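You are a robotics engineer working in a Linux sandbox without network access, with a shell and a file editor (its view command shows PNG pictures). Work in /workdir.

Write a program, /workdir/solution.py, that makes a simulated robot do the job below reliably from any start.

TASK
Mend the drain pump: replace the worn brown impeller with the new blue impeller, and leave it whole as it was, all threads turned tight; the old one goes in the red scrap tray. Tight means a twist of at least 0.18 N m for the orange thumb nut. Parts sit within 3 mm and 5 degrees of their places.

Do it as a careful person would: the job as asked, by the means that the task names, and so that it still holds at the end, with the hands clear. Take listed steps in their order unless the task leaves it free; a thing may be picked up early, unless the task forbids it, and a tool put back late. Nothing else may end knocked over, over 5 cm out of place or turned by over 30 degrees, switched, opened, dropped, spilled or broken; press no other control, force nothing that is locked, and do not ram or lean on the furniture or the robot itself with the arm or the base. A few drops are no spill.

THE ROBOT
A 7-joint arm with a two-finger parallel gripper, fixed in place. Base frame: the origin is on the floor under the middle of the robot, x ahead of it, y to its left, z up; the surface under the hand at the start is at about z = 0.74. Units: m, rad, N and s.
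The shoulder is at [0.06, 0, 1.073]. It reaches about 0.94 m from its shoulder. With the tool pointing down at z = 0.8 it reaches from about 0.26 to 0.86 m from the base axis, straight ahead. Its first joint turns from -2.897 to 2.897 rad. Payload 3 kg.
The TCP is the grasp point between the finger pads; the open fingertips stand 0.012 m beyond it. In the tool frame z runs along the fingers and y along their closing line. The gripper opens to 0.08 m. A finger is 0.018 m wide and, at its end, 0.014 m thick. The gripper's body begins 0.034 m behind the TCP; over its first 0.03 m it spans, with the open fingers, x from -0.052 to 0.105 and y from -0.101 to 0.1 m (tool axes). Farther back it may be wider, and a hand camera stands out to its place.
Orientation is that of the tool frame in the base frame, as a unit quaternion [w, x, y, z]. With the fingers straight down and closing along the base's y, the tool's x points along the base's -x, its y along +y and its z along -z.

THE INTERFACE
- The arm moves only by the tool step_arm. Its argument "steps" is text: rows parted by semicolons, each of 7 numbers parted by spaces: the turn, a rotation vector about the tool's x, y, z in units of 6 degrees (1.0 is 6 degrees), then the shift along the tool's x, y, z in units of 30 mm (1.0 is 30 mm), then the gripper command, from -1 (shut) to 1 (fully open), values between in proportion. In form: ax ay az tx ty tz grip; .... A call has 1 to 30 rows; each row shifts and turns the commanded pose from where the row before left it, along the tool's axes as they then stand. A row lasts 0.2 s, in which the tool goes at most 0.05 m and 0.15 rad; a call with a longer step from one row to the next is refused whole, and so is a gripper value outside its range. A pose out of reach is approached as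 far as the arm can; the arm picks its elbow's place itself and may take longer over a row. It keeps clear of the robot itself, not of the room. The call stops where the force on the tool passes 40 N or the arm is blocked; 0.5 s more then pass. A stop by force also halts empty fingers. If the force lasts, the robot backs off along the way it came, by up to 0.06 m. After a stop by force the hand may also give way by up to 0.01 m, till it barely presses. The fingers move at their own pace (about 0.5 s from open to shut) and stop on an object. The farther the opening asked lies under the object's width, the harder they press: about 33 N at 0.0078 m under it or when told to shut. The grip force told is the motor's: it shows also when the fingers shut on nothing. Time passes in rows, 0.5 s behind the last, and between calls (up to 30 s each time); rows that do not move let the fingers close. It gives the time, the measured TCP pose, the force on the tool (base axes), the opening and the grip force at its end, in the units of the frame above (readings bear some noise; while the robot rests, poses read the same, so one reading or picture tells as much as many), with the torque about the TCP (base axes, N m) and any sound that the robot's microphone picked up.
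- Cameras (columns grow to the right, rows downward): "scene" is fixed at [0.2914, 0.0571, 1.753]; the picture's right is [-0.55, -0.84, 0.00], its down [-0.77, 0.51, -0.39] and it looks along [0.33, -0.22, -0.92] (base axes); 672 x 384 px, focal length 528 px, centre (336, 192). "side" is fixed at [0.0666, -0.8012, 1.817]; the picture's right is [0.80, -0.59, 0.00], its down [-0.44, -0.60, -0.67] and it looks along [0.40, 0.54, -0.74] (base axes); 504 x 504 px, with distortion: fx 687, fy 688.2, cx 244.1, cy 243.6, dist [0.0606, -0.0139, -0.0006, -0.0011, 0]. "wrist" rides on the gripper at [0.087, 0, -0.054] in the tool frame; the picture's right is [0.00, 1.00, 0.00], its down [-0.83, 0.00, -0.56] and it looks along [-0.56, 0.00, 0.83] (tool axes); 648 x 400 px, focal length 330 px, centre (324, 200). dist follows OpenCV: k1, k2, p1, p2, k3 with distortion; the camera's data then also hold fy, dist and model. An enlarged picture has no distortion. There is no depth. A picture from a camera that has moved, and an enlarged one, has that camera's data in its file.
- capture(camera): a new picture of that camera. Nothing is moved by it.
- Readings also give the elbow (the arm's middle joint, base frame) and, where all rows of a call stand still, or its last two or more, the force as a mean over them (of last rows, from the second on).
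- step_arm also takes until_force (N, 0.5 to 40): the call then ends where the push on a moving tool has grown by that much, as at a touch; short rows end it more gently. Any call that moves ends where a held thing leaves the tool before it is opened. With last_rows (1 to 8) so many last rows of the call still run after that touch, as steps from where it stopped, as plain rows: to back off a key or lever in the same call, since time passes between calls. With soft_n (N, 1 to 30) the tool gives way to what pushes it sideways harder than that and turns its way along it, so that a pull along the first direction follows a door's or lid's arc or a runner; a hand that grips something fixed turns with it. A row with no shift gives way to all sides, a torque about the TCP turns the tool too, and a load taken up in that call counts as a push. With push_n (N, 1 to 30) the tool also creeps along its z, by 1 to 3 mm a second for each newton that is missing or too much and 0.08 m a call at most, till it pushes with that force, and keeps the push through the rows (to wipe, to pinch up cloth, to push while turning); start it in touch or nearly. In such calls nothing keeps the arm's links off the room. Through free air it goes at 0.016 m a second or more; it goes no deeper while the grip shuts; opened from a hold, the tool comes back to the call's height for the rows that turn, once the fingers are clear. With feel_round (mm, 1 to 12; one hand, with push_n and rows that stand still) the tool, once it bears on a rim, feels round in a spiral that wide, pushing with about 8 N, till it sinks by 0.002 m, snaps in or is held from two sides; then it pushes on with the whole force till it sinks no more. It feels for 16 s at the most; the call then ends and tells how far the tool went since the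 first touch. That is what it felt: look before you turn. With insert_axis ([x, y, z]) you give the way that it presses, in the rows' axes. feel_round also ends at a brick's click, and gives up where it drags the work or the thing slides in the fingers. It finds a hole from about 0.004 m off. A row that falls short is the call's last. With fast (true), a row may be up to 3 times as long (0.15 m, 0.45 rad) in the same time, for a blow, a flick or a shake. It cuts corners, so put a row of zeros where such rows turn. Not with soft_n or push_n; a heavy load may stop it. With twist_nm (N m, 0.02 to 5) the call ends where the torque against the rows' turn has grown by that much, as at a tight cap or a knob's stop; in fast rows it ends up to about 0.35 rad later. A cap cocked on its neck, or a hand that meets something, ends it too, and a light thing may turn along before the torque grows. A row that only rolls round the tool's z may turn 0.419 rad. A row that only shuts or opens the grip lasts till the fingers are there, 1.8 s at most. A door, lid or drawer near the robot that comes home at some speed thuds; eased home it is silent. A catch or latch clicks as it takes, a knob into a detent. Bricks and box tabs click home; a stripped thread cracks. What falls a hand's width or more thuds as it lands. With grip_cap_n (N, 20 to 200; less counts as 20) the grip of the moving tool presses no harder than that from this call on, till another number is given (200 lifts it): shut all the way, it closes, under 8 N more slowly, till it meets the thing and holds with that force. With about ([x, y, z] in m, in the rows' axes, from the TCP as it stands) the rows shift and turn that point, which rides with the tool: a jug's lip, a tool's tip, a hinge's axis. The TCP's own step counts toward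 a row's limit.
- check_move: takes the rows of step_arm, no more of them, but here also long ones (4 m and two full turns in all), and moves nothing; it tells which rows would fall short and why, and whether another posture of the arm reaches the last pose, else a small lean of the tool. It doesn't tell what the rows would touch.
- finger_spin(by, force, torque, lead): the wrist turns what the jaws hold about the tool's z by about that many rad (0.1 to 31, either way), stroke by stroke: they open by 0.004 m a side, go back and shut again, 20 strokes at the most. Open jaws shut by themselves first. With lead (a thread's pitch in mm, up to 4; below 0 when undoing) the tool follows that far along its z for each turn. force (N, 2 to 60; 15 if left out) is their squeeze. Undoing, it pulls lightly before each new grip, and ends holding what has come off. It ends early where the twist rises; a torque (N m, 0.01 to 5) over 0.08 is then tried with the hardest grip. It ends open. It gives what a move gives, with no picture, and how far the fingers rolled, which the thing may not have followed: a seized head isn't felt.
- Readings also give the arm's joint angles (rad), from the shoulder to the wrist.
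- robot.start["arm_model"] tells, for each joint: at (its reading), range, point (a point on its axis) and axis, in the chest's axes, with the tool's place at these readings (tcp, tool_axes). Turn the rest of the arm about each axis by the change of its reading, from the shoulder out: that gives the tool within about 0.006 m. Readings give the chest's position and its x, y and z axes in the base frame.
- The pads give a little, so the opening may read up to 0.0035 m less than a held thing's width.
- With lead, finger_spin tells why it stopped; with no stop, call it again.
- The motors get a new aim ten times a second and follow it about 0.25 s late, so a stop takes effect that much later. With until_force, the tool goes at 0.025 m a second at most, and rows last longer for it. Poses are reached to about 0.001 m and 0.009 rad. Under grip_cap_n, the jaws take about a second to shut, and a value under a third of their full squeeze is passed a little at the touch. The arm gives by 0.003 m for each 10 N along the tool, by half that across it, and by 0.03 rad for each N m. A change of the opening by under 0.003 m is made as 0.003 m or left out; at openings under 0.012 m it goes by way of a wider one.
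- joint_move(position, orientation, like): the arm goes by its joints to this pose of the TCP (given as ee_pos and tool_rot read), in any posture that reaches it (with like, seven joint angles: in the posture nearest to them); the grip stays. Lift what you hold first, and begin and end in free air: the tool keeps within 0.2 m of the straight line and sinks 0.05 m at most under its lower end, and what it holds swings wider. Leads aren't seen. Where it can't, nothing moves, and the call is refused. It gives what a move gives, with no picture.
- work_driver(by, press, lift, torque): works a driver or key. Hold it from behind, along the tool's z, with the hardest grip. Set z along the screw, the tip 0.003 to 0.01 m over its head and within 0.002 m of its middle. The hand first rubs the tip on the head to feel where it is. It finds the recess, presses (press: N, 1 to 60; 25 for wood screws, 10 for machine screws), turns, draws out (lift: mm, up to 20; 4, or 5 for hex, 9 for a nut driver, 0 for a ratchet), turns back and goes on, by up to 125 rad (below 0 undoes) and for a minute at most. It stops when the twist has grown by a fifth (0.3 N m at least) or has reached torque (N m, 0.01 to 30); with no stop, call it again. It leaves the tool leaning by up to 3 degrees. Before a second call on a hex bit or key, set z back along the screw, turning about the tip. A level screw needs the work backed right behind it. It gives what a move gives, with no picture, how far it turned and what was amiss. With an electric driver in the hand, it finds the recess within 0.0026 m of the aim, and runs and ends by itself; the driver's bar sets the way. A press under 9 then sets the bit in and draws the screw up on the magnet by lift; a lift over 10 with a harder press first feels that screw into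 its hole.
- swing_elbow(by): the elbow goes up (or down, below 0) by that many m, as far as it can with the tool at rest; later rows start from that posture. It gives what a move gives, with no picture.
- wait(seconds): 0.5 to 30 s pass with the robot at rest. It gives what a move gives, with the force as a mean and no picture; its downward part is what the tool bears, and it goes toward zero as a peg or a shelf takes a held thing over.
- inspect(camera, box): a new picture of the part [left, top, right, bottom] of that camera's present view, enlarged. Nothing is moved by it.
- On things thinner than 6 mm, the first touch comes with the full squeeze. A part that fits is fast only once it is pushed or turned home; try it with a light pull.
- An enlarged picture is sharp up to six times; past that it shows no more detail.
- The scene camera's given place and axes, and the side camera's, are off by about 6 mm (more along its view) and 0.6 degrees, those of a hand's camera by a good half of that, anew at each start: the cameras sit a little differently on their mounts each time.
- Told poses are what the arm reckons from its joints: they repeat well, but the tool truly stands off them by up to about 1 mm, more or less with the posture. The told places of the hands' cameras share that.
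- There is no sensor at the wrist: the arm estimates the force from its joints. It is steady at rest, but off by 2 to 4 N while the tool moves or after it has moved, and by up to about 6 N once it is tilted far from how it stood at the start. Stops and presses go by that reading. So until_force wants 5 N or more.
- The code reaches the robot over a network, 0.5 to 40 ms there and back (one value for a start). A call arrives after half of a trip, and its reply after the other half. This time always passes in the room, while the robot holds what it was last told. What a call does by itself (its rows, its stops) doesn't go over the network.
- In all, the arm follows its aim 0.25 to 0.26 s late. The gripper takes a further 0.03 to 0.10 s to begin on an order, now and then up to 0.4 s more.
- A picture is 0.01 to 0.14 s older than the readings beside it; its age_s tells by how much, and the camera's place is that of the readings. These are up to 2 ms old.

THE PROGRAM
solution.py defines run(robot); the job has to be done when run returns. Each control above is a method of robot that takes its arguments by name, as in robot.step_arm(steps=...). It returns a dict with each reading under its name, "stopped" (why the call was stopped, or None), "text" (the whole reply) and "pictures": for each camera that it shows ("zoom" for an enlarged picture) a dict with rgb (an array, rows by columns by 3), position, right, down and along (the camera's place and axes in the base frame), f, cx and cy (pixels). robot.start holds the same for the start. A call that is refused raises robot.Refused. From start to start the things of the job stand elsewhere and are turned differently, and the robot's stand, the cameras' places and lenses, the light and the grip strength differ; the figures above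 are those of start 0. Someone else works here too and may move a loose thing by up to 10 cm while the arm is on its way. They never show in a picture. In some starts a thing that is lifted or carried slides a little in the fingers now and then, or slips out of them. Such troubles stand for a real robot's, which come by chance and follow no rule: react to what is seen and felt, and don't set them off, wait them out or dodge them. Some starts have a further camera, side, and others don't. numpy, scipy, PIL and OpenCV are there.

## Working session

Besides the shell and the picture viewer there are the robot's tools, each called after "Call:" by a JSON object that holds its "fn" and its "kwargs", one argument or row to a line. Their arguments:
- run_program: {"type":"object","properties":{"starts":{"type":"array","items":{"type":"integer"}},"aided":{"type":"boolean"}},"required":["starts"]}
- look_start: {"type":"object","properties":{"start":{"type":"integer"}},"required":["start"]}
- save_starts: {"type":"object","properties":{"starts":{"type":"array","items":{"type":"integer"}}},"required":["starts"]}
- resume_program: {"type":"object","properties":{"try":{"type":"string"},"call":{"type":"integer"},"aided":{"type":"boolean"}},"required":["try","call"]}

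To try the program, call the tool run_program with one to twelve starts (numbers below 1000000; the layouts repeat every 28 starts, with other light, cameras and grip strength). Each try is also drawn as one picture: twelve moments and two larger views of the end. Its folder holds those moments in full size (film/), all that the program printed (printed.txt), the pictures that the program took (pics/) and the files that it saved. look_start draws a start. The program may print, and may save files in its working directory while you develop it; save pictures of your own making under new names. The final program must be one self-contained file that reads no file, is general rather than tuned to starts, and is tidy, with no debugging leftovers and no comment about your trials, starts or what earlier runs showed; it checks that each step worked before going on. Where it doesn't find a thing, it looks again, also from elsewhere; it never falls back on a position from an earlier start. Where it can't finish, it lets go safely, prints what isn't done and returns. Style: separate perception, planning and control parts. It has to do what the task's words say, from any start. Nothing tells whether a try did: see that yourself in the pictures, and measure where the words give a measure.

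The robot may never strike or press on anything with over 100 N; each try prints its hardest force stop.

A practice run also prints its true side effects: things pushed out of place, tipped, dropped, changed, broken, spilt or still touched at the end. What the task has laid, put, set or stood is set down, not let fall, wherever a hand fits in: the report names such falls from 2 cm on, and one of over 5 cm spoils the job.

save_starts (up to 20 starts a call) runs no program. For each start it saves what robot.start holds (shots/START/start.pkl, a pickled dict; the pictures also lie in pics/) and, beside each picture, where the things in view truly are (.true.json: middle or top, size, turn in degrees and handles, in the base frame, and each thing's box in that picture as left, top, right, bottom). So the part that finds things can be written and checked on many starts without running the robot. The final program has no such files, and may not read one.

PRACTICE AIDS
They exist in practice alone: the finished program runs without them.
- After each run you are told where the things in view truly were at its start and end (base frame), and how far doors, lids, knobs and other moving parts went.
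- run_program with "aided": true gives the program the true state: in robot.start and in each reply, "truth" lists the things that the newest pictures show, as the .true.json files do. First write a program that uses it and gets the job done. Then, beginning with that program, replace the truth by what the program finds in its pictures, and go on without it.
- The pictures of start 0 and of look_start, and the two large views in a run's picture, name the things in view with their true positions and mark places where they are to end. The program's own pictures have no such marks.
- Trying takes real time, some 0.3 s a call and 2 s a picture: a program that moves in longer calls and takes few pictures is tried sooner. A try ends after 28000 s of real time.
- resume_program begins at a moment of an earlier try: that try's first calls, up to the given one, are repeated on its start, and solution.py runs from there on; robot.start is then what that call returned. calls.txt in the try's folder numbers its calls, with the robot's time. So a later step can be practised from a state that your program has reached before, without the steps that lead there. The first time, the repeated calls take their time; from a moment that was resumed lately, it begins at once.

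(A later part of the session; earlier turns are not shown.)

Call:
{"fn": "run_program", "kwargs": {
  "starts": [4,5,7,8,10,11,12,15,16,17,20,22],
  "aided": true
}}

```text
start 4: the program ran to its end; ended at 580 s after 381 calls; force stops 0; side effects: dp nut1 is still touched; picture: runs/020_start4/film.png
truly, at the start (base frame, m): pump body middle [0.508, -0.176, 0.79], turned -42.0 degrees; blue impeller middle [0.6, 0.152, 0.761], turned 93.0 degrees; seal ring middle [0.508, -0.176, 0.819], turned -42.0 degrees; pump cover middle [0.517, -0.166, 0.846], turned -42.0 degrees; orange thumb nut middle [0.542, -0.137, 0.84], turned -42.0 degrees; orange thumb nut middle [0.457, -0.165, 0.84], turned -42.0 degrees; orange thumb nut middle [0.524, -0.225, 0.84], turned -42.0 degrees; worn brown impeller middle [0.508, -0.176, 0.815], turned -42.0 degrees; scrap top [0.601, -0.478, 0.744], turned -118.0 degrees; spares tray middle [0.612, 0.117, 0.748], turned -118.0 degrees
truly, at the end (base frame, m): pump body middle [0.509, -0.173, 0.79], turned -41.0 degrees; blue impeller middle [0.6, 0.152, 0.761], turned 93.0 degrees; seal ring middle [0.509, -0.173, 0.819], turned -40.0 degrees; pump cover middle [0.518, -0.163, 0.846], turned -40.0 degrees; orange thumb nut middle [0.411, -0.329, 0.748], turned -127.0 degrees; orange thumb nut middle [0.331, 0.058, 0.94], turned 82.0 degrees; orange thumb nut middle [0.526, -0.222, 0.84], turned -41.0 degrees; worn brown impeller middle [0.509, -0.174, 0.815], turned -41.0 degrees; scrap top [0.601, -0.478, 0.744], turned -118.0 degrees; spares tray middle [0.612, 0.117, 0.748], turned -118.0 degrees
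Stopped: the hand does not get to its place. Not done: take off nut 2; take off nut 3; take off the cover; take out the seal ring; put the worn impeller in the scrap tray; fit the new impeller; fit the seal ring; fit the cover; screw on nut 1; screw on nut 2; screw on nut 3; tighten the nuts; see that the worn impeller still lies in the scrap tray.

start 5: the program ran to its end; ended at 1476 s after 1046 calls; force stops 0; side effects: none; picture: runs/020_start5/film.png
truly, at the start (base frame, m): pump body middle [0.652, -0.342, 0.79], turned -59.0 degrees; blue impeller middle [0.665, -0.021, 0.761], turned -52.0 degrees; seal ring middle [0.652, -0.342, 0.819], turned -59.0 degrees; pump cover middle [0.663, -0.335, 0.846], turned -59.0 degrees; orange thumb nut middle [0.697, -0.315, 0.84], turned -59.0 degrees; orange thumb nut middle [0.607, -0.317, 0.84], turned -59.0 degrees; orange thumb nut middle [0.653, -0.394, 0.84], turned -59.0 degrees; scrap top [0.605, -0.601, 0.744], turned -105.0 degrees; spares tray middle [0.652, 0.011, 0.748], turned -89.0 degrees
truly, at the end (base frame, m): pump body middle [0.653, -0.342, 0.79], turned -59.0 degrees; blue impeller middle [0.653, -0.343, 0.815], turned 108.0 degrees; seal ring middle [0.653, -0.342, 0.819], turned -61.0 degrees; pump cover middle [0.663, -0.335, 0.846], turned -59.0 degrees; orange thumb nut middle [0.697, -0.315, 0.84], turned 145.0 degrees; orange thumb nut middle [0.607, -0.317, 0.84], turned -40.0 degrees; orange thumb nut middle [0.654, -0.394, 0.84], turned -30.0 degrees; worn brown impeller middle [0.596, -0.573, 0.761], turned -174.0 degrees; scrap top [0.605, -0.601, 0.744], turned -105.0 degrees; red scrap tray middle [0.605, -0.601, 0.754], turned -105.0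 degrees; yellow t-shirt middle [0.868, -0.67, 0.776], its own corners (two of the hem, then the upper outer ends) [[0.789, -0.675, 0.745], [0.861, -0.667, 0.745], [0.918, -0.769, 0.745], [0.813, -0.593, 0.745]], the middle of its top edge [0.952, -0.693, 0.749], 20% lying open; blue washing tub middle [0.865, -0.68, 0.782], turned -90.0 degrees
The impeller is replaced, the nuts are tight and the worn impeller is in the scrap tray.

start 7: the program ran to its end; ended at 1542 s after 1051 calls; force stops 0; side effects: none; picture: runs/020_start7/film.png
truly, at the start (base frame, m): pump body middle [0.192, 0.599, 0.79], turned -17.0 degrees; blue impeller middle [-0.186, 0.616, 0.761], turned 148.0 degrees; seal ring middle [0.192, 0.599, 0.819], turned -17.0 degrees; pump cover middle [0.196, 0.612, 0.846], turned -17.0 degrees; orange thumb nut middle [0.207, 0.649, 0.84], turned -17.0 degrees; orange thumb nut middle [0.141, 0.588, 0.84], turned -17.0 degrees; orange thumb nut middle [0.227, 0.561, 0.84], turned -17.0 degrees; worn brown impeller middle [0.192, 0.599, 0.815], turned -17.0 degrees; scrap top [0.394, 0.607, 0.744], turned 25.0 degrees; spares tray middle [-0.164, 0.647, 0.748], turned 8.0 degrees
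truly, at the end (base frame, m): pump body middle [0.192, 0.6, 0.79], turned -17.0 degrees; blue impeller middle [0.191, 0.6, 0.815], turned -157.0 degrees; seal ring middle [0.191, 0.6, 0.819], turned 91.0 degrees; pump cover middle [0.195, 0.613, 0.846], turned -17.0 degrees; orange thumb nut middle [0.207, 0.649, 0.84], turned 47.0 degrees; orange thumb nut middle [0.141, 0.588, 0.84], turned 176.0 degrees; orange thumb nut middle [0.227, 0.562, 0.84], turned -99.0 degrees; worn brown impeller middle [0.394, 0.603, 0.761], turned -49.0 degrees; scrap top [0.394, 0.607, 0.744], turned 25.0 degrees; red scrap tray middle [0.394, 0.607, 0.754], turned 25.0 degrees; yellow t-shirt middle [0.521, 0.918, 0.776], its own corners (two of the hem, then the upper outer ends) [[0.526, 0.839, 0.745], [0.517, 0.911, 0.745], [0.619, 0.967, 0.745], [0.444, 0.863, 0.745]], the middle of its top edge [0.544, 1.002, 0.749], 20% lying open; blue washing tub middle [0.53, 0.915, 0.782], turned 0.0 degrees
The impeller is replaced, the nuts are tight and the worn impeller is in the scrap tray.

start 8: the program ran to its end; ended at 1565 s after 914 calls; force stops 0; side effects: none; picture: runs/020_start8/film.png
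truly, at the start (base frame, m): pump body middle [0.229, 0.704, 0.79], turned 40.0 degrees; blue impeller middle [-0.097, 0.763, 0.761], turned 116.0 degrees; seal ring middle [0.229, 0.704, 0.819], turned 40.0 degrees; pump cover middle [0.22, 0.714, 0.846], turned 40.0 degrees; orange thumb nut middle [0.195, 0.743, 0.84], turned 40.0 degrees; orange thumb nut middle [0.211, 0.655, 0.84], turned 40.0 degrees; orange thumb nut middle [0.28, 0.713, 0.84], turned 40.0 degrees; scrap top [0.473, 0.757, 0.744], turned -1.0 degrees
truly, at the end (base frame, m): pump body middle [0.228, 0.705, 0.79], turned 41.0 degrees; blue impeller middle [0.228, 0.705, 0.815], turned -159.0 degrees; seal ring middle [0.228, 0.705, 0.819], turned 39.0 degrees; pump cover middle [0.249, 0.618, 0.766], turned 80.0 degrees; orange thumb nut middle [0.157, 0.538, 0.748], turned 19.0 degrees; orange thumb nut middle [0.231, 0.524, 0.748], turned 172.0 degrees; orange thumb nut middle [0.096, 0.583, 0.748], turned -77.0 degrees; worn brown impeller middle [0.449, 0.744, 0.761], turned -50.0 degrees; scrap top [0.473, 0.757, 0.744], turned -1.0 degrees
Stopped: the hand does not get to its place. Not done: fit the cover; screw on nut 1; screw on nut 2; screw on nut 3; tighten the nuts; see that the worn impeller still lies in the scrap tray.

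start 10: the program ran to its end; ended at 596 s after 329 calls; force stops 0; side effects: none; picture: runs/020_start10/film.png
truly, at the start (base frame, m): pump body middle [0.128, 0.568, 0.79], turned -55.0 degrees; blue impeller middle [-0.164, 0.653, 0.761], turned -6.0 degrees; seal ring middle [0.128, 0.568, 0.819], turned -55.0 degrees; pump cover middle [0.138, 0.576, 0.846], turned -55.0 degrees; orange thumb nut middle [0.17, 0.598, 0.84], turned -55.0 degrees; orange thumb nut middle [0.08, 0.59, 0.84], turned -55.0 degrees; orange thumb nut middle [0.132, 0.516, 0.84], turned -55.0 degrees; scrap top [0.438, 0.685, 0.744], turned -21.0 degrees; spares tray middle [-0.164, 0.653, 0.748], turned -6.0 degrees
truly, at the end (base frame, m): pump body middle [0.128, 0.568, 0.79], turned -55.0 degrees; blue impeller middle [-0.164, 0.653, 0.761], turned -6.0 degrees; seal ring middle [0.128, 0.568, 0.82], turned -55.0 degrees; pump cover middle [0.138, 0.575, 0.846], turned -55.0 degrees; orange thumb nut middle [-0.027, 0.476, 0.748], turned -82.0 degrees; orange thumb nut middle [0.145, 0.494, 0.757], turned 55.0 degrees; orange thumb nut middle [0.132, 0.516, 0.84], turned -55.0 degrees; worn brown impeller middle [0.127, 0.568, 0.815], turned -55.0 degrees; scrap top [0.438, 0.685, 0.744], turned -21.0 degrees
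Stopped: there is no way to take the thumb nut. Not done: take off nut 2; take off nut 3; take off the cover; take out the seal ring; put the worn impeller in the scrap tray; fit the new impeller; fit the seal ring; fit the cover; screw on nut 1; screw on nut 2; screw on nut 3; tighten the nuts; see that the worn impeller still lies in the scrap tray.

start 11: the program ran to its end; ended at 1739 s after 1181 calls; force stops 0; side effects: none; picture: runs/020_start11/film.png
truly, at the start (base frame, m): pump body middle [0.516, -0.132, 0.79], turned -131.0 degrees; blue impeller middle [0.583, 0.074, 0.761], turned 92.0 degrees; seal ring middle [0.516, -0.132, 0.819], turned -131.0 degrees; pump cover middle [0.526, -0.14, 0.846], turned -131.0 degrees; orange thumb nut middle [0.555, -0.166, 0.84], turned -131.0 degrees; orange thumb nut middle [0.526, -0.081, 0.84], turned -131.0 degrees; orange thumb nut middle [0.467, -0.148, 0.84], turned -131.0 degrees; worn brown impeller middle [0.516, -0.132, 0.815], turned -131.0 degrees; scrap top [0.572, -0.408, 0.744], turned -87.0 degrees; spares tray middle [0.59, 0.113, 0.748], turned -95.0 degrees
truly, at the end (base frame, m): pump body middle [0.515, -0.131, 0.79], turned -132.0 degrees; blue impeller middle [0.516, -0.131, 0.815], turned -22.0 degrees; seal ring middle [0.515, -0.131, 0.819], turned -87.0 degrees; pump cover middle [0.504, -0.135, 0.846], turned 108.0 degrees; orange thumb nut middle [0.554, -0.166, 0.84], turned -162.0 degrees; orange thumb nut middle [0.526, -0.08, 0.84], turned -35.0 degrees; orange thumb nut middle [0.466, -0.147, 0.84], turned 137.0 degrees; worn brown impeller middle [0.574, -0.406, 0.761], turned -170.0 degrees; scrap top [0.572, -0.408, 0.744], turned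 -87.0 degrees; red scrap tray middle [0.572, -0.408, 0.754], turned -87.0 degrees; pump leaflet middle [0.842, -0.174, 0.873], turned -95.0 degrees; yellow t-shirt middle [0.868, -0.571, 0.776], its own corners (two of the hem, then the upper outer ends) [[0.789, -0.575, 0.745], [0.861, -0.567, 0.745], [0.917, -0.669, 0.745], [0.813, -0.494, 0.745]], the middle of its top edge [0.952, -0.594, 0.749], 20% lying open; blue washing tub middle [0.865, -0.58, 0.782], turned -90.0 degrees
The impeller is replaced, the nuts are tight and the worn impeller is in the scrap tray.

start 12: the program ran to its end; ended at 2221 s after 1786 calls; force stops 0; side effects: none; picture: runs/020_start12/film.png
truly, at the start (base frame, m): pump body middle [0.169, 0.525, 0.79], turned -25.0 degrees; blue impeller middle [-0.122, 0.676, 0.761], turned -64.0 degrees; pump cover middle [0.175, 0.537, 0.846], turned -25.0 degrees; orange thumb nut middle [0.191, 0.572, 0.84], turned -25.0 degrees; orange thumb nut middle [0.118, 0.52, 0.84], turned -25.0 degrees; orange thumb nut middle [0.199, 0.482, 0.84], turned -25.0 degrees; worn brown impeller middle [0.169, 0.525, 0.815], turned -25.0 degrees; scrap top [0.454, 0.632, 0.744], turned -11.0 degrees
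truly, at the end (base frame, m): pump body middle [0.169, 0.524, 0.79], turned -25.0 degrees; blue impeller middle [-0.122, 0.676, 0.761], turned -64.0 degrees; seal ring middle [0.17, 0.524, 0.819], turned -24.0 degrees; pump cover middle [0.095, 0.399, 0.759], turned -23.0 degrees; orange thumb nut middle [0.309, 0.41, 0.748], turned 2.0 degrees; orange thumb nut middle [-0.008, 0.471, 0.748], turned -54.0 degrees; orange thumb nut middle [-0.011, 0.545, 0.748], turned -13.0 degrees; worn brown impeller middle [0.169, 0.524, 0.815], turned -25.0 degrees; scrap top [0.454, 0.632, 0.744], turned -11.0 degrees
Stopped: the cover was not found. Not done: take off the cover; take out the seal ring; put the worn impeller in the scrap tray; fit the new impeller; fit the seal ring; fit the cover; screw on nut 1; screw on nut 2; screw on nut 3; tighten the nuts; see that the worn impeller still lies in the scrap tray.

start 15: the program ran to its end; ended at 1097 s after 571 calls; force stops 0; side effects: none; picture: runs/020_start15/film.png
truly, at the start (base frame, m): pump body middle [0.449, -0.319, 0.79], turned -67.0 degrees; blue impeller middle [0.581, -0.018, 0.761], turned -83.0 degrees; seal ring middle [0.449, -0.319, 0.819], turned -67.0 degrees; pump cover middle [0.462, -0.313, 0.846], turned -67.0 degrees; orange thumb nut middle [0.497, -0.298, 0.84], turned -67.0 degrees; orange thumb nut middle [0.408, -0.287, 0.84], turned -67.0 degrees; orange thumb nut middle [0.443, -0.37, 0.84], turned -67.0 degrees; worn brown impeller middle [0.449, -0.319, 0.815], turned -67.0 degrees; scrap top [0.558, -0.581, 0.744], turned -127.0 degrees; spares tray middle [0.577, 0.011, 0.748], turned -92.0 degrees
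truly, at the end (base frame, m): pump body middle [0.447, -0.317, 0.79], turned -68.0 degrees; blue impeller middle [0.581, -0.018, 0.761], turned -83.0 degrees; seal ring middle [0.446, -0.317, 0.819], turned -68.0 degrees; pump cover middle [0.419, -0.134, 0.773], turned 85.0 degrees; orange thumb nut middle [0.298, -0.414, 0.748], turned -118.0 degrees; orange thumb nut middle [0.517, -0.144, 0.748], turned 9.0 degrees; orange thumb nut middle [0.347, -0.467, 0.748], turned 68.0 degrees; worn brown impeller middle [0.447, -0.317, 0.815], turned -67.0 degrees; scrap top [0.558, -0.581, 0.744], turned -127.0 degrees; spares tray middle [0.577, 0.011, 0.748], turned -92.0 degrees
Stopped: there is no way to take the cover. Not done: take off the cover; take out the seal ring; put the worn impeller in the scrap tray; fit the new impeller; fit the seal ring; fit the cover; screw on nut 1; screw on nut 2; screw on nut 3; tighten the nuts; see that the worn impeller still lies in the scrap tray.

start 16: the program ran to its end; ended at 108 s after 137 calls; force stops 0; side effects: none; picture: runs/020_start16/film.png
truly, at the start (base frame, m): pump body middle [0.026, 0.511, 0.79], turned -12.0 degrees; blue impeller middle [-0.157, 0.717, 0.761], turned 80.0 degrees; seal ring middle [0.026, 0.511, 0.819], turned -12.0 degrees; pump cover middle [0.029, 0.524, 0.846], turned -12.0 degrees; orange thumb nut middle [0.036, 0.562, 0.84], turned -12.0 degrees; orange thumb nut middle [-0.023, 0.495, 0.84], turned -12.0 degrees; orange thumb nut middle [0.065, 0.477, 0.84], turned -12.0 degrees; worn brown impeller middle [0.026, 0.511, 0.815], turned -12.0 degrees; scrap top [0.392, 0.683, 0.744], turned -10.0 degrees
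truly, at the end (base frame, m): pump body middle [0.026, 0.511, 0.79], turned -12.0 degrees; blue impeller middle [-0.157, 0.717, 0.761], turned 80.0 degrees; pump cover middle [0.029, 0.524, 0.846], turned -12.0 degrees; orange thumb nut middle [0.036, 0.562, 0.84], turned -12.0 degrees; orange thumb nut middle [-0.023, 0.495, 0.84], turned -12.0 degrees; orange thumb nut middle [0.065, 0.477, 0.84], turned -12.0 degrees; scrap top [0.392, 0.683, 0.744], turned -10.0 degrees; spares tray middle [-0.166, 0.694, 0.748], turned 6.0 degrees; pump leaflet middle [0.07, 0.926, 0.873], turned 8.0 degrees
Stopped: the hand does not get to its place. Not done: take off nut 1; take off nut 2; take off nut 3; take off the cover; take out the seal ring; put the worn impeller in the scrap tray; fit the new impeller; fit the seal ring; fit the cover; screw on nut 1; screw on nut 2; screw on nut 3; tighten the nuts; see that the worn impeller still lies in the scrap tray.

start 17: the program ran to its end; ended at 938 s after 519 calls; force stops 0; side effects: dp worn was dropped, not set down; picture: runs/020_start17/film.png
truly, at the start (base frame, m): pump body middle [0.532, -0.102, 0.79], turned -41.0 degrees; blue impeller middle [0.578, 0.18, 0.761], turned 167.0 degrees; seal ring middle [0.532, -0.102, 0.819], turned -41.0 degrees; pump cover middle [0.541, -0.092, 0.846], turned -41.0 degrees; orange thumb nut middle [0.566, -0.063, 0.84], turned -41.0 degrees; orange thumb nut middle [0.481, -0.093, 0.84], turned -41.0 degrees; orange thumb nut middle [0.549, -0.151, 0.84], turned -41.0 degrees; worn brown impeller middle [0.532, -0.102, 0.815], turned -41.0 degrees; scrap top [0.58, -0.381, 0.744], turned -69.0 degrees; spares tray middle [0.606, 0.217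, 0.748], turned -94.0 degrees
truly, at the end (base frame, m): pump body middle [0.533, -0.102, 0.79], turned -40.0 degrees; blue impeller middle [0.578, 0.18, 0.761], turned 167.0 degrees; seal ring middle [0.629, 0.05, 0.747], turned 1.0 degrees; pump cover middle [0.398, 0.062, 0.759], turned -59.0 degrees; orange thumb nut middle [0.45, -0.263, 0.748], turned -109.0 degrees; orange thumb nut middle [0.507, 0.08, 0.748], turned -100.0 degrees; orange thumb nut middle [0.396, -0.218, 0.748], turned -152.0 degrees; worn brown impeller middle [0.533, -0.211, 0.753], turned -38.0 degrees; scrap top [0.58, -0.381, 0.744], turned -69.0 degrees; red scrap tray middle [0.58, -0.381, 0.754], turned -69.0 degrees; pump leaflet middle [0.865, -0.043, 0.873], turned -104.0 degrees
Stopped: there is no way to take the worn impeller. Not done: put the worn impeller in the scrap tray; fit the new impeller; fit the seal ring; fit the cover; screw on nut 1; screw on nut 2; screw on nut 3; tighten the nuts; see that the worn impeller still lies in the scrap tray.

start 20: the program ran to its end; ended at 1310 s after 855 calls; force stops 0; side effects: none; picture: runs/020_start20/film.png
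truly, at the start (base frame, m): pump body middle [0.513, -0.104, 0.79], turned -70.0 degrees; blue impeller middle [0.643, 0.088, 0.761], turned 154.0 degrees; seal ring middle [0.513, -0.104, 0.819], turned -70.0 degrees; pump cover middle [0.525, -0.1, 0.846], turned -70.0 degrees; orange thumb nut middle [0.562, -0.086, 0.84], turned -70.0 degrees; orange thumb nut middle [0.473, -0.071, 0.84], turned -70.0 degrees; orange thumb nut middle [0.504, -0.156, 0.84], turned -70.0 degrees; worn brown impeller middle [0.513, -0.104, 0.815], turned -70.0 degrees; scrap top [0.627, -0.481, 0.744], turned -78.0 degrees; red scrap tray middle [0.627, -0.481, 0.754], turned -78.0 degrees
truly, at the end (base frame, m): pump body middle [0.512, -0.104, 0.79], turned -70.0 degrees; blue impeller middle [0.512, -0.104, 0.815], turned 63.0 degrees; seal ring middle [0.512, -0.104, 0.819], turned 108.0 degrees; pump cover middle [0.524, -0.1, 0.846], turned -70.0 degrees; orange thumb nut middle [0.561, -0.086, 0.84], turned 56.0 degrees; orange thumb nut middle [0.472, -0.07, 0.84], turned -78.0 degrees; orange thumb nut middle [0.49, -0.366, 0.748], turned 72.0 degrees; worn brown impeller middle [0.627, -0.48, 0.761], turned -139.0 degrees; scrap top [0.627, -0.481, 0.744], turned -78.0 degrees; red scrap tray middle [0.627, -0.481, 0.754], turned -78.0 degrees; pump leaflet middle [0.876, -0.188, 0.873], turned -92.0 degrees
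Stopped: the place for the thumb nut is taken. Not done: screw on nut 3; tighten the nuts; see that the worn impeller still lies in the scrap tray.

start 22: the program ran to its end; ended at 898 s after 512 calls; force stops 0; side effects: dp worn was dropped, not set down; picture: runs/020_start22/film.png
truly, at the start (base frame, m): pump body middle [0.673, -0.133, 0.79], turned -101.0 degrees; blue impeller middle [0.668, 0.078, 0.761], turned 141.0 degrees; seal ring middle [0.673, -0.133, 0.819], turned -101.0 degrees; pump cover middle [0.686, -0.135, 0.846], turned -101.0 degrees; orange thumb nut middle [0.724, -0.143, 0.84], turned -101.0 degrees; orange thumb nut middle [0.656, -0.084, 0.84], turned -101.0 degrees; orange thumb nut middle [0.639, -0.172, 0.84], turned -101.0 degrees; scrap top [0.601, -0.441, 0.744], turned -94.0 degrees; spares tray middle [0.652, 0.115, 0.748], turned -108.0 degrees
truly, at the end (base frame, m): pump body middle [0.673, -0.133, 0.79], turned -101.0 degrees; blue impeller middle [0.668, 0.078, 0.761], turned 141.0 degrees; seal ring middle [0.573, -0.282, 0.747], turned -39.0 degrees; pump cover middle [0.448, -0.299, 0.759], turned -110.0 degrees; orange thumb nut middle [0.54, -0.013, 0.748], turned -77.0 degrees; orange thumb nut middle [0.502, -0.193, 0.748], turned 21.0 degrees; orange thumb nut middle [0.49, -0.12, 0.748], turned -102.0 degrees; worn brown impeller middle [0.534, -0.354, 0.753], turned -31.0 degrees; scrap top [0.601, -0.441, 0.744], turned -94.0 degrees; red scrap tray middle [0.601, -0.441, 0.754], turned -94.0 degrees
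Stopped: there is no way to take the worn impeller. Not done: put the worn impeller in the scrap tray; fit the new impeller; fit the seal ring; fit the cover; screw on nut 1; screw on nut 2; screw on nut 3; tighten the nuts; see that the worn impeller still lies in the scrap tray.
```

```bash
cd /workdir; for s in 4 5 7 8 10 11 12 15 16 17 20 22; do echo "== $s"; grep -h '!!\|EXAMINE' runs/020_start$s/log.txt | cut -c1-165 | awk '{k=$0; sub(/^ *[0-9.]+ c[0-9]+ /,"",k); k=substr(k,1,50); if(k!=p) print; else n++; p=k}' | head -14; done
```

```text
== 4
 387.5 c210 !! INJECT drop thumb nut away 0.085
 391.5 c212 !! SETBACK in set_down the load slipped out of the fingers [([0.411, -0.329, 0.748], -127.0, 0), ([0.331, 0.057, 0.75], 83.0, 47), ([0.526, -0.222, 0.84]
 408.4 c226 EXAMINE thumb nut False  [([0.411, -0.329, 0.748], -127.0, 0), ([0.331, 0.057, 0.75], 83.0, 47), ([0.526, -0.222, 0.84], -41.0, 0)]
 481.4 c271 EXAMINE thumb nut True [335.0 62.1 744.6 y-8.0 t48.4] [([0.411, -0.329, 0.748], -127.0, 0), ([0.331, 0.057, 0.75], 83.0, 47), ([0.526, -0.222, 0.84], -41
 502.4 c283 !! SETBACK in reach_loose the hand does not get to its place [([0.411, -0.329, 0.748], -127.0, 0), ([0.331, 0.057, 0.75], 83.0, 47), ([0.526, -0.222, 0.8
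 531.7 c311 !! SETBACK in set_down the hand does not get to its place [([0.411, -0.329, 0.748], -127.0, 0), ([0.331, 0.058, 0.94], 82.0, 47), ([0.526, -0.222, 0.84],
== 5
 576.9 c340 !! INJECT drop seal ring away 0.006
 580.2 c342 !! SETBACK in set_down the load slipped out of the fingers [([0.652, -0.341, 0.819], -60.0, 0)]
 597.5 c356 EXAMINE seal ring True [652.5 -341.6 812.0 y-0.3 t1.9] [([0.652, -0.341, 0.819], -60.0, 0)]
 684.9 c433 !! INJECT drop new impeller towards 0.084
 689.2 c435 !! SETBACK in insert the load slipped out of the fingers [([0.654, -0.286, 0.766], -107.0, 0)]
 706.9 c449 EXAMINE new impeller True [654.7 -286.3 748.0 y-17.5 t0.0] [([0.654, -0.286, 0.766], -107.0, 0)]
== 7
 357.6 c196 !! INJECT drop thumb nut away 0.056
 361.8 c198 !! SETBACK in set_down the load slipped out of the fingers [([0.056, 0.479, 0.748], 0.0, 0), ([0.194, 0.518, 0.748], -64.0, 0), ([0.227, 0.562, 0.84], -1
 379.7 c212 EXAMINE thumb nut True [194.6 518.0 740.0 y-0.2 t0.0] [([0.056, 0.479, 0.748], 0.0, 0), ([0.194, 0.518, 0.748], -64.0, 0), ([0.227, 0.562, 0.84], -17.0, 
 624.3 c371 !! INJECT drop seal ring away 0.08
 628.1 c373 !! SETBACK in set_down the load slipped out of the fingers [([0.012, 0.518, 0.747], 141.0, 0)]
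 644.7 c387 EXAMINE seal ring True [12.8 518.6 740.0 y-0.1 t0.0] [([0.012, 0.518, 0.747], 141.0, 0)]
 733.4 c462 !! INJECT drop new impeller towards 0.09
 737.9 c464 !! SETBACK in insert the load slipped out of the fingers [([0.054, 0.606, 0.757], 139.0, 0)]
 754.3 c478 EXAMINE new impeller True [54.3 606.6 740.0 y-41.2 t0.0] [([0.054, 0.606, 0.757], 139.0, 0)]
 847.5 c551 !! SETBACK in reach_loose the cover is not between the fingers [([0.293, 0.391, 0.759], -20.0, 0)]
 866.2 c566 EXAMINE cover True [288.2 379.1 740.0 y-19.9 t0.0] [([0.293, 0.391, 0.759], -20.0, 0)]
1083.9 c701 !! INJECT aim thumb nut [-0.2  1.9  0. ]
== 8
 642.7 c392 !! INJECT drop new impeller towards 0.045
 647.3 c394 !! SETBACK in insert the load slipped out of the fingers [([0.126, 0.736, 0.761], 71.0, 12)]
 665.1 c408 EXAMINE new impeller True [127.8 733.0 743.7 y-17.5 t11.9] [([0.126, 0.736, 0.761], 71.0, 12)]
 712.7 c437 !! INJECT aim new impeller [ 1.9 -0.7  0. ]
 781.1 c497 !! INJECT drop cover towards 0.016
 785.3 c499 !! SETBACK in insert the load slipped out of the fingers [([0.249, 0.618, 0.766], 80.0, 6)]
 803.1 c513 EXAMINE cover False  [([0.249, 0.618, 0.766], 80.0, 6)]
1076.7 c630 !! SETBACK in search_afield the cover was not found [([0.249, 0.618, 0.766], 80.0, 6)]
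1093.7 c644 EXAMINE cover False  [([0.249, 0.618, 0.766], 80.0, 6)]
1338.1 c774 !! SETBACK in search_afield the cover was not found [([0.249, 0.618, 0.766], 80.0, 6)]
1355.1 c788 EXAMINE cover False  [([0.249, 0.618, 0.766], 80.0, 6)]
1509.4 c864 EXAMINE cover True [-372.9 30.1 852.6 y-2.0 t39.9] [([0.249, 0.618, 0.766], 80.0, 6)]
1530.0 c870 !! SETBACK in reach_loose the hand does not get to its place [([0.249, 0.618, 0.766], 80.0, 6)]
== 10
 354.3 c194 !! INJECT drop thumb nut away 0.058
 358.0 c196 !! SETBACK in set_down the load slipped out of the fingers [([-0.027, 0.476, 0.748], -82.0, 0), ([0.145, 0.494, 0.757], 55.0, 0), ([0.132, 0.516, 0.84], 
 375.4 c210 EXAMINE thumb nut True [144.5 493.7 749.8 y0.7 t4.5] [([-0.027, 0.476, 0.748], -82.0, 0), ([0.145, 0.494, 0.757], 55.0, 0), ([0.132, 0.516, 0.84], -55.0,
 375.4 c210 !! SETBACK in reach_loose there is no way to take the thumb nut [([-0.027, 0.476, 0.748], -82.0, 0), ([0.145, 0.494, 0.757], 55.0, 0), ([0.132, 0.516, 0.
 401.1 c224 EXAMINE thumb nut True [144.4 492.4 750.0 y0.0 t0.2] [([-0.027, 0.476, 0.748], -82.0, 0), ([0.145, 0.494, 0.757], 55.0, 0), ([0.132, 0.516, 0.84], -55.0,
 401.1 c224 !! SETBACK in reach_loose there is no way to take the thumb nut [([-0.027, 0.476, 0.748], -82.0, 0), ([0.145, 0.494, 0.757], 55.0, 0), ([0.132, 0.516, 0.
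 427.1 c238 EXAMINE thumb nut True [144.6 493.0 750.4 y-0.0 t1.9] [([-0.027, 0.476, 0.748], -82.0, 0), ([0.145, 0.494, 0.757], 55.0, 0), ([0.132, 0.516, 0.84], -55.0
 427.1 c238 !! SETBACK in reach_loose there is no way to take the thumb nut [([-0.027, 0.476, 0.748], -82.0, 0), ([0.145, 0.494, 0.757], 55.0, 0), ([0.132, 0.516, 0.
 453.3 c252 EXAMINE thumb nut True [144.8 493.1 750.2 y0.0 t2.4] [([-0.027, 0.476, 0.748], -82.0, 0), ([0.145, 0.494, 0.757], 55.0, 0), ([0.132, 0.516, 0.84], -55.0,
 453.3 c252 !! SETBACK in reach_loose there is no way to take the thumb nut [([-0.027, 0.476, 0.748], -82.0, 0), ([0.145, 0.494, 0.757], 55.0, 0), ([0.132, 0.516, 0.
 480.1 c267 EXAMINE thumb nut True [144.5 493.4 750.2 y0.0 t3.2] [([-0.027, 0.476, 0.748], -82.0, 0), ([0.145, 0.494, 0.757], 55.0, 0), ([0.132, 0.516, 0.84], -55.0,
 480.1 c267 !! SETBACK in reach_loose there is no way to take the thumb nut [([-0.027, 0.476, 0.748], -82.0, 0), ([0.145, 0.494, 0.757], 55.0, 0), ([0.132, 0.516, 0.
 507.1 c282 EXAMINE thumb nut True [144.9 493.5 750.1 y0.2 t4.1] [([-0.027, 0.476, 0.748], -82.0, 0), ([0.145, 0.494, 0.757], 55.0, 0), ([0.132, 0.516, 0.84], -55.0,
 507.1 c282 !! SETBACK in reach_loose there is no way to take the thumb nut [([-0.027, 0.476, 0.748], -82.0, 0), ([0.145, 0.494, 0.757], 55.0, 0), ([0.132, 0.516, 0.
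== 11
 361.2 c192 !! INJECT drop thumb nut away 0.073
 365.6 c194 !! SETBACK in set_down the load slipped out of the fingers [([0.436, -0.294, 0.748], -169.0, 0), ([0.466, -0.151, 0.856], -155.0, 0), ([0.467, -0.148, 0.
 384.6 c209 EXAMINE thumb nut True [466.6 -150.8 867.9 y0.5 t174.4] [([0.436, -0.294, 0.748], -169.0, 0), ([0.466, -0.151, 0.856], -155.0, 0), ([0.467, -0.148, 0.84]
 418.8 c233 !! SETBACK in set_down the place for the thumb nut is taken [([0.436, -0.294, 0.748], -169.0, 0), ([0.384, -0.241, 0.972], -78.0, 108), ([0.467, -0.148, 
 475.5 c277 EXAMINE thumb nut True [390.9 -366.0 754.4 y154.3 t179.1] [([0.436, -0.294, 0.748], -169.0, 0), ([0.39, -0.364, 0.748], -75.0, 180), ([0.467, -0.148, 0.8
 650.0 c374 !! INJECT drop cover away 0.088
 654.3 c376 !! SETBACK in set_down the load slipped out of the fingers [([0.482, -0.035, 0.766], -100.0, 8)]
 671.9 c391 EXAMINE cover True [473.7 -34.6 743.6 y19.9 t8.1] [([0.482, -0.035, 0.766], -100.0, 8)]
 750.7 c438 !! INJECT drop seal ring away 0.083
 754.9 c440 !! SETBACK in set_down the load slipped out of the fingers [([0.437, -0.202, 0.749], -122.0, 4)]
 772.8 c455 EXAMINE seal ring True [438.3 -202.6 740.1 y0.0 t3.7] [([0.437, -0.202, 0.749], -122.0, 4)]
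 917.8 c570 !! INJECT aim seal ring [-2.2 -0.2  0. ]
1156.8 c733 EXAMINE thumb nut True [439.9 -307.9 750.9 y-43.8 t89.9] [([0.555, -0.166, 0.84], -52.0, 0), ([0.444, -0.301, 0.752], 136.0, 90), ([0.693, -0.101, 0.748]
1216.5 c777 EXAMINE thumb nut True [448.3 -300.1 743.4 y-7.5 t47.7] [([0.555, -0.166, 0.84], -52.0, 0), ([0.452, -0.296, 0.75], 103.0, 47), ([0.693, -0.101, 0.748], 
== 12
 546.3 c310 !! INJECT drop cover away 0.054
 550.4 c312 !! SETBACK in set_down the load slipped out of the fingers [([0.095, 0.399, 0.759], -23.0, 180)]
 568.8 c327 EXAMINE cover False  [([0.095, 0.399, 0.759], -23.0, 180)]
 826.7 c495 !! SETBACK in search_afield the cover was not found [([0.095, 0.399, 0.759], -23.0, 180)]
 843.7 c521 EXAMINE cover False  [([0.095, 0.399, 0.759], -23.0, 180)]
1074.0 c686 !! SETBACK in search_afield the cover was not found [([0.095, 0.399, 0.759], -23.0, 180)]
1093.9 c716 EXAMINE cover False  [([0.095, 0.399, 0.759], -23.0, 180)]
1247.5 c870 !! SETBACK in examine the hand was blocked [([0.095, 0.399, 0.759], -23.0, 180)]
1268.9 c900 EXAMINE cover False  [([0.095, 0.399, 0.759], -23.0, 180)]
1461.6 c1071 !! SETBACK in search_afield the cover was not found [([0.095, 0.399, 0.759], -23.0, 180)]
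1477.5 c1096 EXAMINE cover False  [([0.095, 0.399, 0.759], -23.0, 180)]
1600.8 c1204 !! SETBACK in search_afield the cover was not found [([0.095, 0.399, 0.759], -23.0, 180)]
1616.6 c1229 EXAMINE cover False  [([0.095, 0.399, 0.759], -23.0, 180)]
1737.8 c1337 !! SETBACK in search_afield the cover was not found [([0.095, 0.399, 0.759], -23.0, 180)]
== 15
 203.3 c114 !! INJECT drop thumb nut away 0.032
 207.5 c116 !! SETBACK in set_down the load slipped out of the fingers [([0.461, -0.321, 0.873], -82.0, 0), ([0.409, -0.287, 0.84], -67.0, 0), ([0.444, -0.37, 0.84],
 224.2 c130 EXAMINE thumb nut True [460.7 -322.1 865.6 y0.2 t1.8] [([0.461, -0.321, 0.873], -82.0, 0), ([0.409, -0.287, 0.84], -67.0, 0), ([0.444, -0.37, 0.84], -67.
 606.8 c337 !! SETBACK in unscrew the nut does not come up its thread [([0.298, -0.414, 0.748], -118.0, 0), ([0.517, -0.144, 0.748], 9.0, 0), ([0.441, -0.369, 0.846]
 726.8 c425 !! INJECT drop cover away 0.051
 730.5 c427 !! SETBACK in set_down the load slipped out of the fingers [([0.419, -0.134, 0.773], 85.0, 124)]
 748.5 c442 EXAMINE cover True [395.6 -132.1 773.1 y-138.8 t123.8] [([0.419, -0.134, 0.773], 85.0, 124)]
 748.5 c442 !! SETBACK in reach_loose there is no way to take the cover [([0.419, -0.134, 0.773], 85.0, 124)]
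 788.5 c457 EXAMINE cover True [395.6 -131.6 773.4 y-138.9 t123.7] [([0.419, -0.134, 0.773], 85.0, 124)]
 788.5 c457 !! SETBACK in reach_loose there is no way to take the cover [([0.419, -0.134, 0.773], 85.0, 124)]
 829.7 c472 EXAMINE cover True [395.8 -131.8 773.1 y-138.8 t123.7] [([0.419, -0.134, 0.773], 85.0, 124)]
 829.7 c472 !! SETBACK in reach_loose there is no way to take the cover [([0.419, -0.134, 0.773], 85.0, 124)]
 872.2 c489 EXAMINE cover True [395.6 -131.8 773.6 y-138.9 t123.8] [([0.419, -0.134, 0.773], 85.0, 124)]
 872.2 c489 !! SETBACK in reach_loose there is no way to take the cover [([0.419, -0.134, 0.773], 85.0, 124)]
== 16
  61.0 c72 !! SETBACK in reach_fitted the hand does not get to its place [([0.036, 0.562, 0.84], -12.0, 0), ([-0.023, 0.495, 0.84], -12.0, 0), ([0.065, 0.477, 0.84],
== 17
 651.6 c386 !! INJECT drop worn impeller away 0.034
 655.3 c388 !! SETBACK in find_tray the load slipped out of the fingers [([0.533, -0.211, 0.753], -38.0, 116)]
 672.2 c402 EXAMINE worn impeller True [530.2 -226.7 760.5 y10.0 t115.7] [([0.533, -0.211, 0.753], -38.0, 116)]
 672.2 c402 !! SETBACK in reach_loose there is no way to take the worn impeller [([0.533, -0.211, 0.753], -38.0, 116)]
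 703.8 c416 EXAMINE worn impeller True [530.2 -226.7 760.3 y10.0 t115.6] [([0.533, -0.211, 0.753], -38.0, 116)]
 703.8 c416 !! SETBACK in reach_loose there is no way to take the worn impeller [([0.533, -0.211, 0.753], -38.0, 116)]
 734.7 c430 EXAMINE worn impeller True [530.0 -226.7 760.2 y10.5 t115.7] [([0.533, -0.211, 0.753], -38.0, 116)]
 734.7 c430 !! SETBACK in reach_loose there is no way to take the worn impeller [([0.533, -0.211, 0.753], -38.0, 116)]
 766.5 c445 EXAMINE worn impeller True [530.2 -226.5 760.4 y10.3 t115.6] [([0.533, -0.211, 0.753], -38.0, 116)]
 766.5 c445 !! SETBACK in reach_loose there is no way to take the worn impeller [([0.533, -0.211, 0.753], -38.0, 116)]
 799.0 c460 EXAMINE worn impeller True [530.3 -226.8 759.7 y10.0 t115.7] [([0.533, -0.211, 0.753], -38.0, 116)]
 799.0 c460 !! SETBACK in reach_loose there is no way to take the worn impeller [([0.533, -0.211, 0.753], -38.0, 116)]
 830.7 c474 EXAMINE worn impeller True [530.4 -226.5 760.5 y9.6 t115.5] [([0.533, -0.211, 0.753], -38.0, 116)]
 830.7 c474 !! SETBACK in reach_loose there is no way to take the worn impeller [([0.533, -0.211, 0.753], -38.0, 116)]
== 20
 530.9 c283 !! INJECT drop thumb nut away 0.008
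 535.0 c285 !! SETBACK in set_down the load slipped out of the fingers [([0.448, -0.28, 0.748], -78.0, 0), ([0.52, -0.285, 0.748], 21.0, 0), ([0.367, -0.34, 0.748], 
 552.8 c299 EXAMINE thumb nut False  [([0.448, -0.28, 0.748], -78.0, 0), ([0.52, -0.285, 0.748], 21.0, 0), ([0.367, -0.34, 0.748], -67.0, 180)]
 573.3 c314 EXAMINE thumb nut True [366.5 -339.8 757.1 y102.8 t179.6] [([0.448, -0.28, 0.748], -78.0, 0), ([0.52, -0.285, 0.748], 21.0, 0), ([0.367, -0.34, 0.748], -
 637.4 c357 EXAMINE thumb nut True [459.9 78.0 752.7 y41.5 t89.5] [([0.448, -0.28, 0.748], -78.0, 0), ([0.52, -0.285, 0.748], 21.0, 0), ([0.465, 0.073, 0.752], 42.0,
 784.2 c484 !! INJECT drop seal ring towards 0.071
 788.0 c486 !! SETBACK in insert the load slipped out of the fingers [([0.623, -0.076, 0.747], -101.0, 0)]
 804.5 c500 EXAMINE seal ring True [622.5 -76.4 740.0 y-0.1 t0.0] [([0.623, -0.076, 0.747], -101.0, 0)]
1082.7 c705 !! INJECT aim thumb nut [0.4 2.1 0. ]
1236.6 c791 !! SETBACK in set_down the place for the thumb nut is taken [([0.561, -0.086, 0.84], 56.0, 0), ([0.472, -0.07, 0.84], -78.0, 0), ([0.446, -0.277, 0.966],
== 22
 481.6 c267 !! INJECT drop thumb nut away 0.016
 485.3 c269 !! SETBACK in set_down the load slipped out of the fingers [([0.54, -0.013, 0.748], -77.0, 0), ([0.502, -0.193, 0.748], 21.0, 0), ([0.585, -0.153, 0.748]
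 502.3 c283 EXAMINE thumb nut True [585.1 -151.7 740.0 y-0.3 t0.0] [([0.54, -0.013, 0.748], -77.0, 0), ([0.502, -0.193, 0.748], 21.0, 0), ([0.585, -0.153, 0.748], -1
 613.7 c377 !! INJECT drop worn impeller away 0.035
 617.0 c379 !! SETBACK in find_tray the load slipped out of the fingers [([0.534, -0.354, 0.753], -31.0, 116)]
 633.2 c393 EXAMINE worn impeller True [547.6 -345.2 761.7 y-77.6 t115.3] [([0.534, -0.354, 0.753], -31.0, 116)]
 633.2 c393 !! SETBACK in reach_loose there is no way to take the worn impeller [([0.534, -0.354, 0.753], -31.0, 116)]
 664.2 c407 EXAMINE worn impeller True [547.4 -344.7 761.6 y149.1 t115.6] [([0.534, -0.354, 0.753], -31.0, 116)]
 664.2 c407 !! SETBACK in reach_loose there is no way to take the worn impeller [([0.534, -0.354, 0.753], -31.0, 116)]
 694.3 c421 EXAMINE worn impeller True [547.5 -344.6 761.0 y-78.3 t115.5] [([0.534, -0.354, 0.753], -31.0, 116)]
 694.3 c421 !! SETBACK in reach_loose there is no way to take the worn impeller [([0.534, -0.354, 0.753], -31.0, 116)]
 726.6 c436 EXAMINE worn impeller True [547.5 -344.6 761.2 y-78.0 t115.3] [([0.534, -0.354, 0.753], -31.0, 116)]
 726.6 c436 !! SETBACK in reach_loose there is no way to take the worn impeller [([0.534, -0.354, 0.753], -31.0, 116)]
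 757.7 c451 EXAMINE worn impeller True [547.3 -344.4 761.3 y-78.4 t115.3] [([0.534, -0.354, 0.753], -31.0, 116)]
```

```bash
cd /workdir && sed -n '/CAL/,$p' runs/020_start16/log.txt | head -22 | cut -c1-260; grep -n "step_arm" runs/020_start16/calls.txt | sed -n '50,56p' | cut -c1-400
```

```text
  56.6 c66 CAL [1.26 0.43 4.03] [-0.15 -0.24  0.2 ] wood [ 0.11 -0.17  4.7 ] pump [26.2 511.0 740.0 y-11.8 t0.0] tray None spare [-157.4 720.0 742.0 y-10.3 t0.0]
  56.6 c66 > park thumb nut
  56.6 c66 > unscrew thumb nut
  56.6 c66 > reach_fitted thumb nut
  57.5 c67     arm swing_elbow {'by': 0.3} [0.0248, 0.5096, 0.9674] F [0.6, -1.1, -1.6] Mz -0.17 gap 0.0801 0.2 q7 -0.871 el 0.29 
  58.2 c68     arm 3  [0.0248, 0.5096, 0.9674] F [0.5, -1.1, -1.6] Mz -0.17 gap 0.0801 0.1 q7 -0.871 el 0.29  out of reach, approached as far as the arm can: row 1 (row 1: the arm would meet the robot's body; short by 0.018 m and 0.105 rad)
  58.9 c69     arm 3  [0.0248, 0.5096, 0.9674] F [0.5, -1.1, -1.6] Mz -0.17 gap 0.0801 0.1 q7 -0.871 el 0.29  out of reach, approached as far as the arm can: row 1 (row 1: the arm would meet the robot's body; short by 0.018 m and 0.105 rad)
  59.6 c70     arm 3  [0.0248, 0.5096, 0.9674] F [0.5, -1.1, -1.6] Mz -0.16 gap 0.0801 0.0 q7 -0.871 el 0.29  out of reach, approached as far as the arm can: row 1 (row 1: the arm would meet the robot's body; short by 0.018 m and 0.105 rad)
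  60.3 c71     arm 3  [0.0248, 0.5096, 0.9674] F [0.5, -1.1, -1.6] Mz -0.17 gap 0.0801 0.2 q7 -0.871 el 0.29  out of reach, approached as far as the arm can: row 1 (row 1: the arm would meet the robot's body; short by 0.018 m and 0.105 rad)
  61.0 c72     arm 3  [0.0248, 0.5096, 0.9674] F [0.5, -1.1, -1.6] Mz -0.17 gap 0.0801 0.1 q7 -0.871 el 0.29  out of reach, approached as far as the arm can: row 1 (row 1: the arm would meet the robot's body; short by 0.018 m and 0.105 rad)
  61.0 c72 !! SETBACK in reach_fitted the hand does not get to its place [([0.036, 0.562, 0.84], -12.0, 0), ([-0.023, 0.495, 0.84], -12.0, 0), ([0.065, 0.477, 0.84], -12.0, 0)]
  61.0 c72 > back_off 
  61.8 c73     arm 1  [0.0248, 0.5096, 0.9674] F [0.6, -1.1, -1.6] Mz -0.16 gap 0.0801 0.0 q7 -0.871 el 0.29 
  61.8 c73 > park thumb nut
  61.8 c73 > unscrew thumb nut
  61.8 c73 > reach_fitted thumb nut
  62.6 c74     arm swing_elbow {'by': 0.3} [0.0248, 0.5096, 0.9674] F [0.6, -1.1, -1.6] Mz -0.17 gap 0.0801 0.0 q7 -0.871 el 0.29 
  63.3 c75     arm 3  [0.0248, 0.5096, 0.9674] F [0.5, -1.1, -1.6] Mz -0.17 gap 0.0801 0.1 q7 -0.871 el 0.29  out of reach, approached as far as the arm can: row 1 (row 1: the arm would meet the robot's body; short by 0.018 m and 0.105 rad)
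  64.0 c76     arm 3  [0.0248, 0.5096, 0.9674] F [0.5, -1.2, -1.6] Mz -0.17 gap 0.0801 0.0 q7 -0.871 el 0.29  out of reach, approached as far as the arm can: row 1 (row 1: the arm would meet the robot's body; short by 0.018 m and 0.105 rad)
  64.7 c77     arm 3  [0.0248, 0.5096, 0.9674] F [0.5, -1.1, -1.6] Mz -0.16 gap 0.0801 0.1 q7 -0.871 el 0.29  out of reach, approached as far as the arm can: row 1 (row 1: the arm would meet the robot's body; short by 0.018 m and 0.105 rad)
  65.4 c78     arm 3  [0.0248, 0.5096, 0.9674] F [0.6, -1.1, -1.6] Mz -0.18 gap 0.0801 0.1 q7 -0.871 el 0.29  out of reach, approached as far as the arm can: row 1 (row 1: the arm would meet the robot's body; short by 0.018 m and 0.105 rad)
  66.1 c79     arm 3  [0.0248, 0.5096, 0.9674] F [0.5, -1.1, -1.6] Mz -0.17 gap 0.0801 0.1 q7 -0.871 el 0.29  out of reach, approached as far as the arm can: row 1 (row 1: the arm would meet the robot's body; short by 0.018 m and 0.105 rad)
69:69 58.9 s step_arm
70:70 59.6 s step_arm
71:71 60.3 s step_arm
72:72 61.0 s step_arm
73:73 61.8 s step_arm
75:75 63.3 s step_arm
76:76 64.0 s step_arm
```

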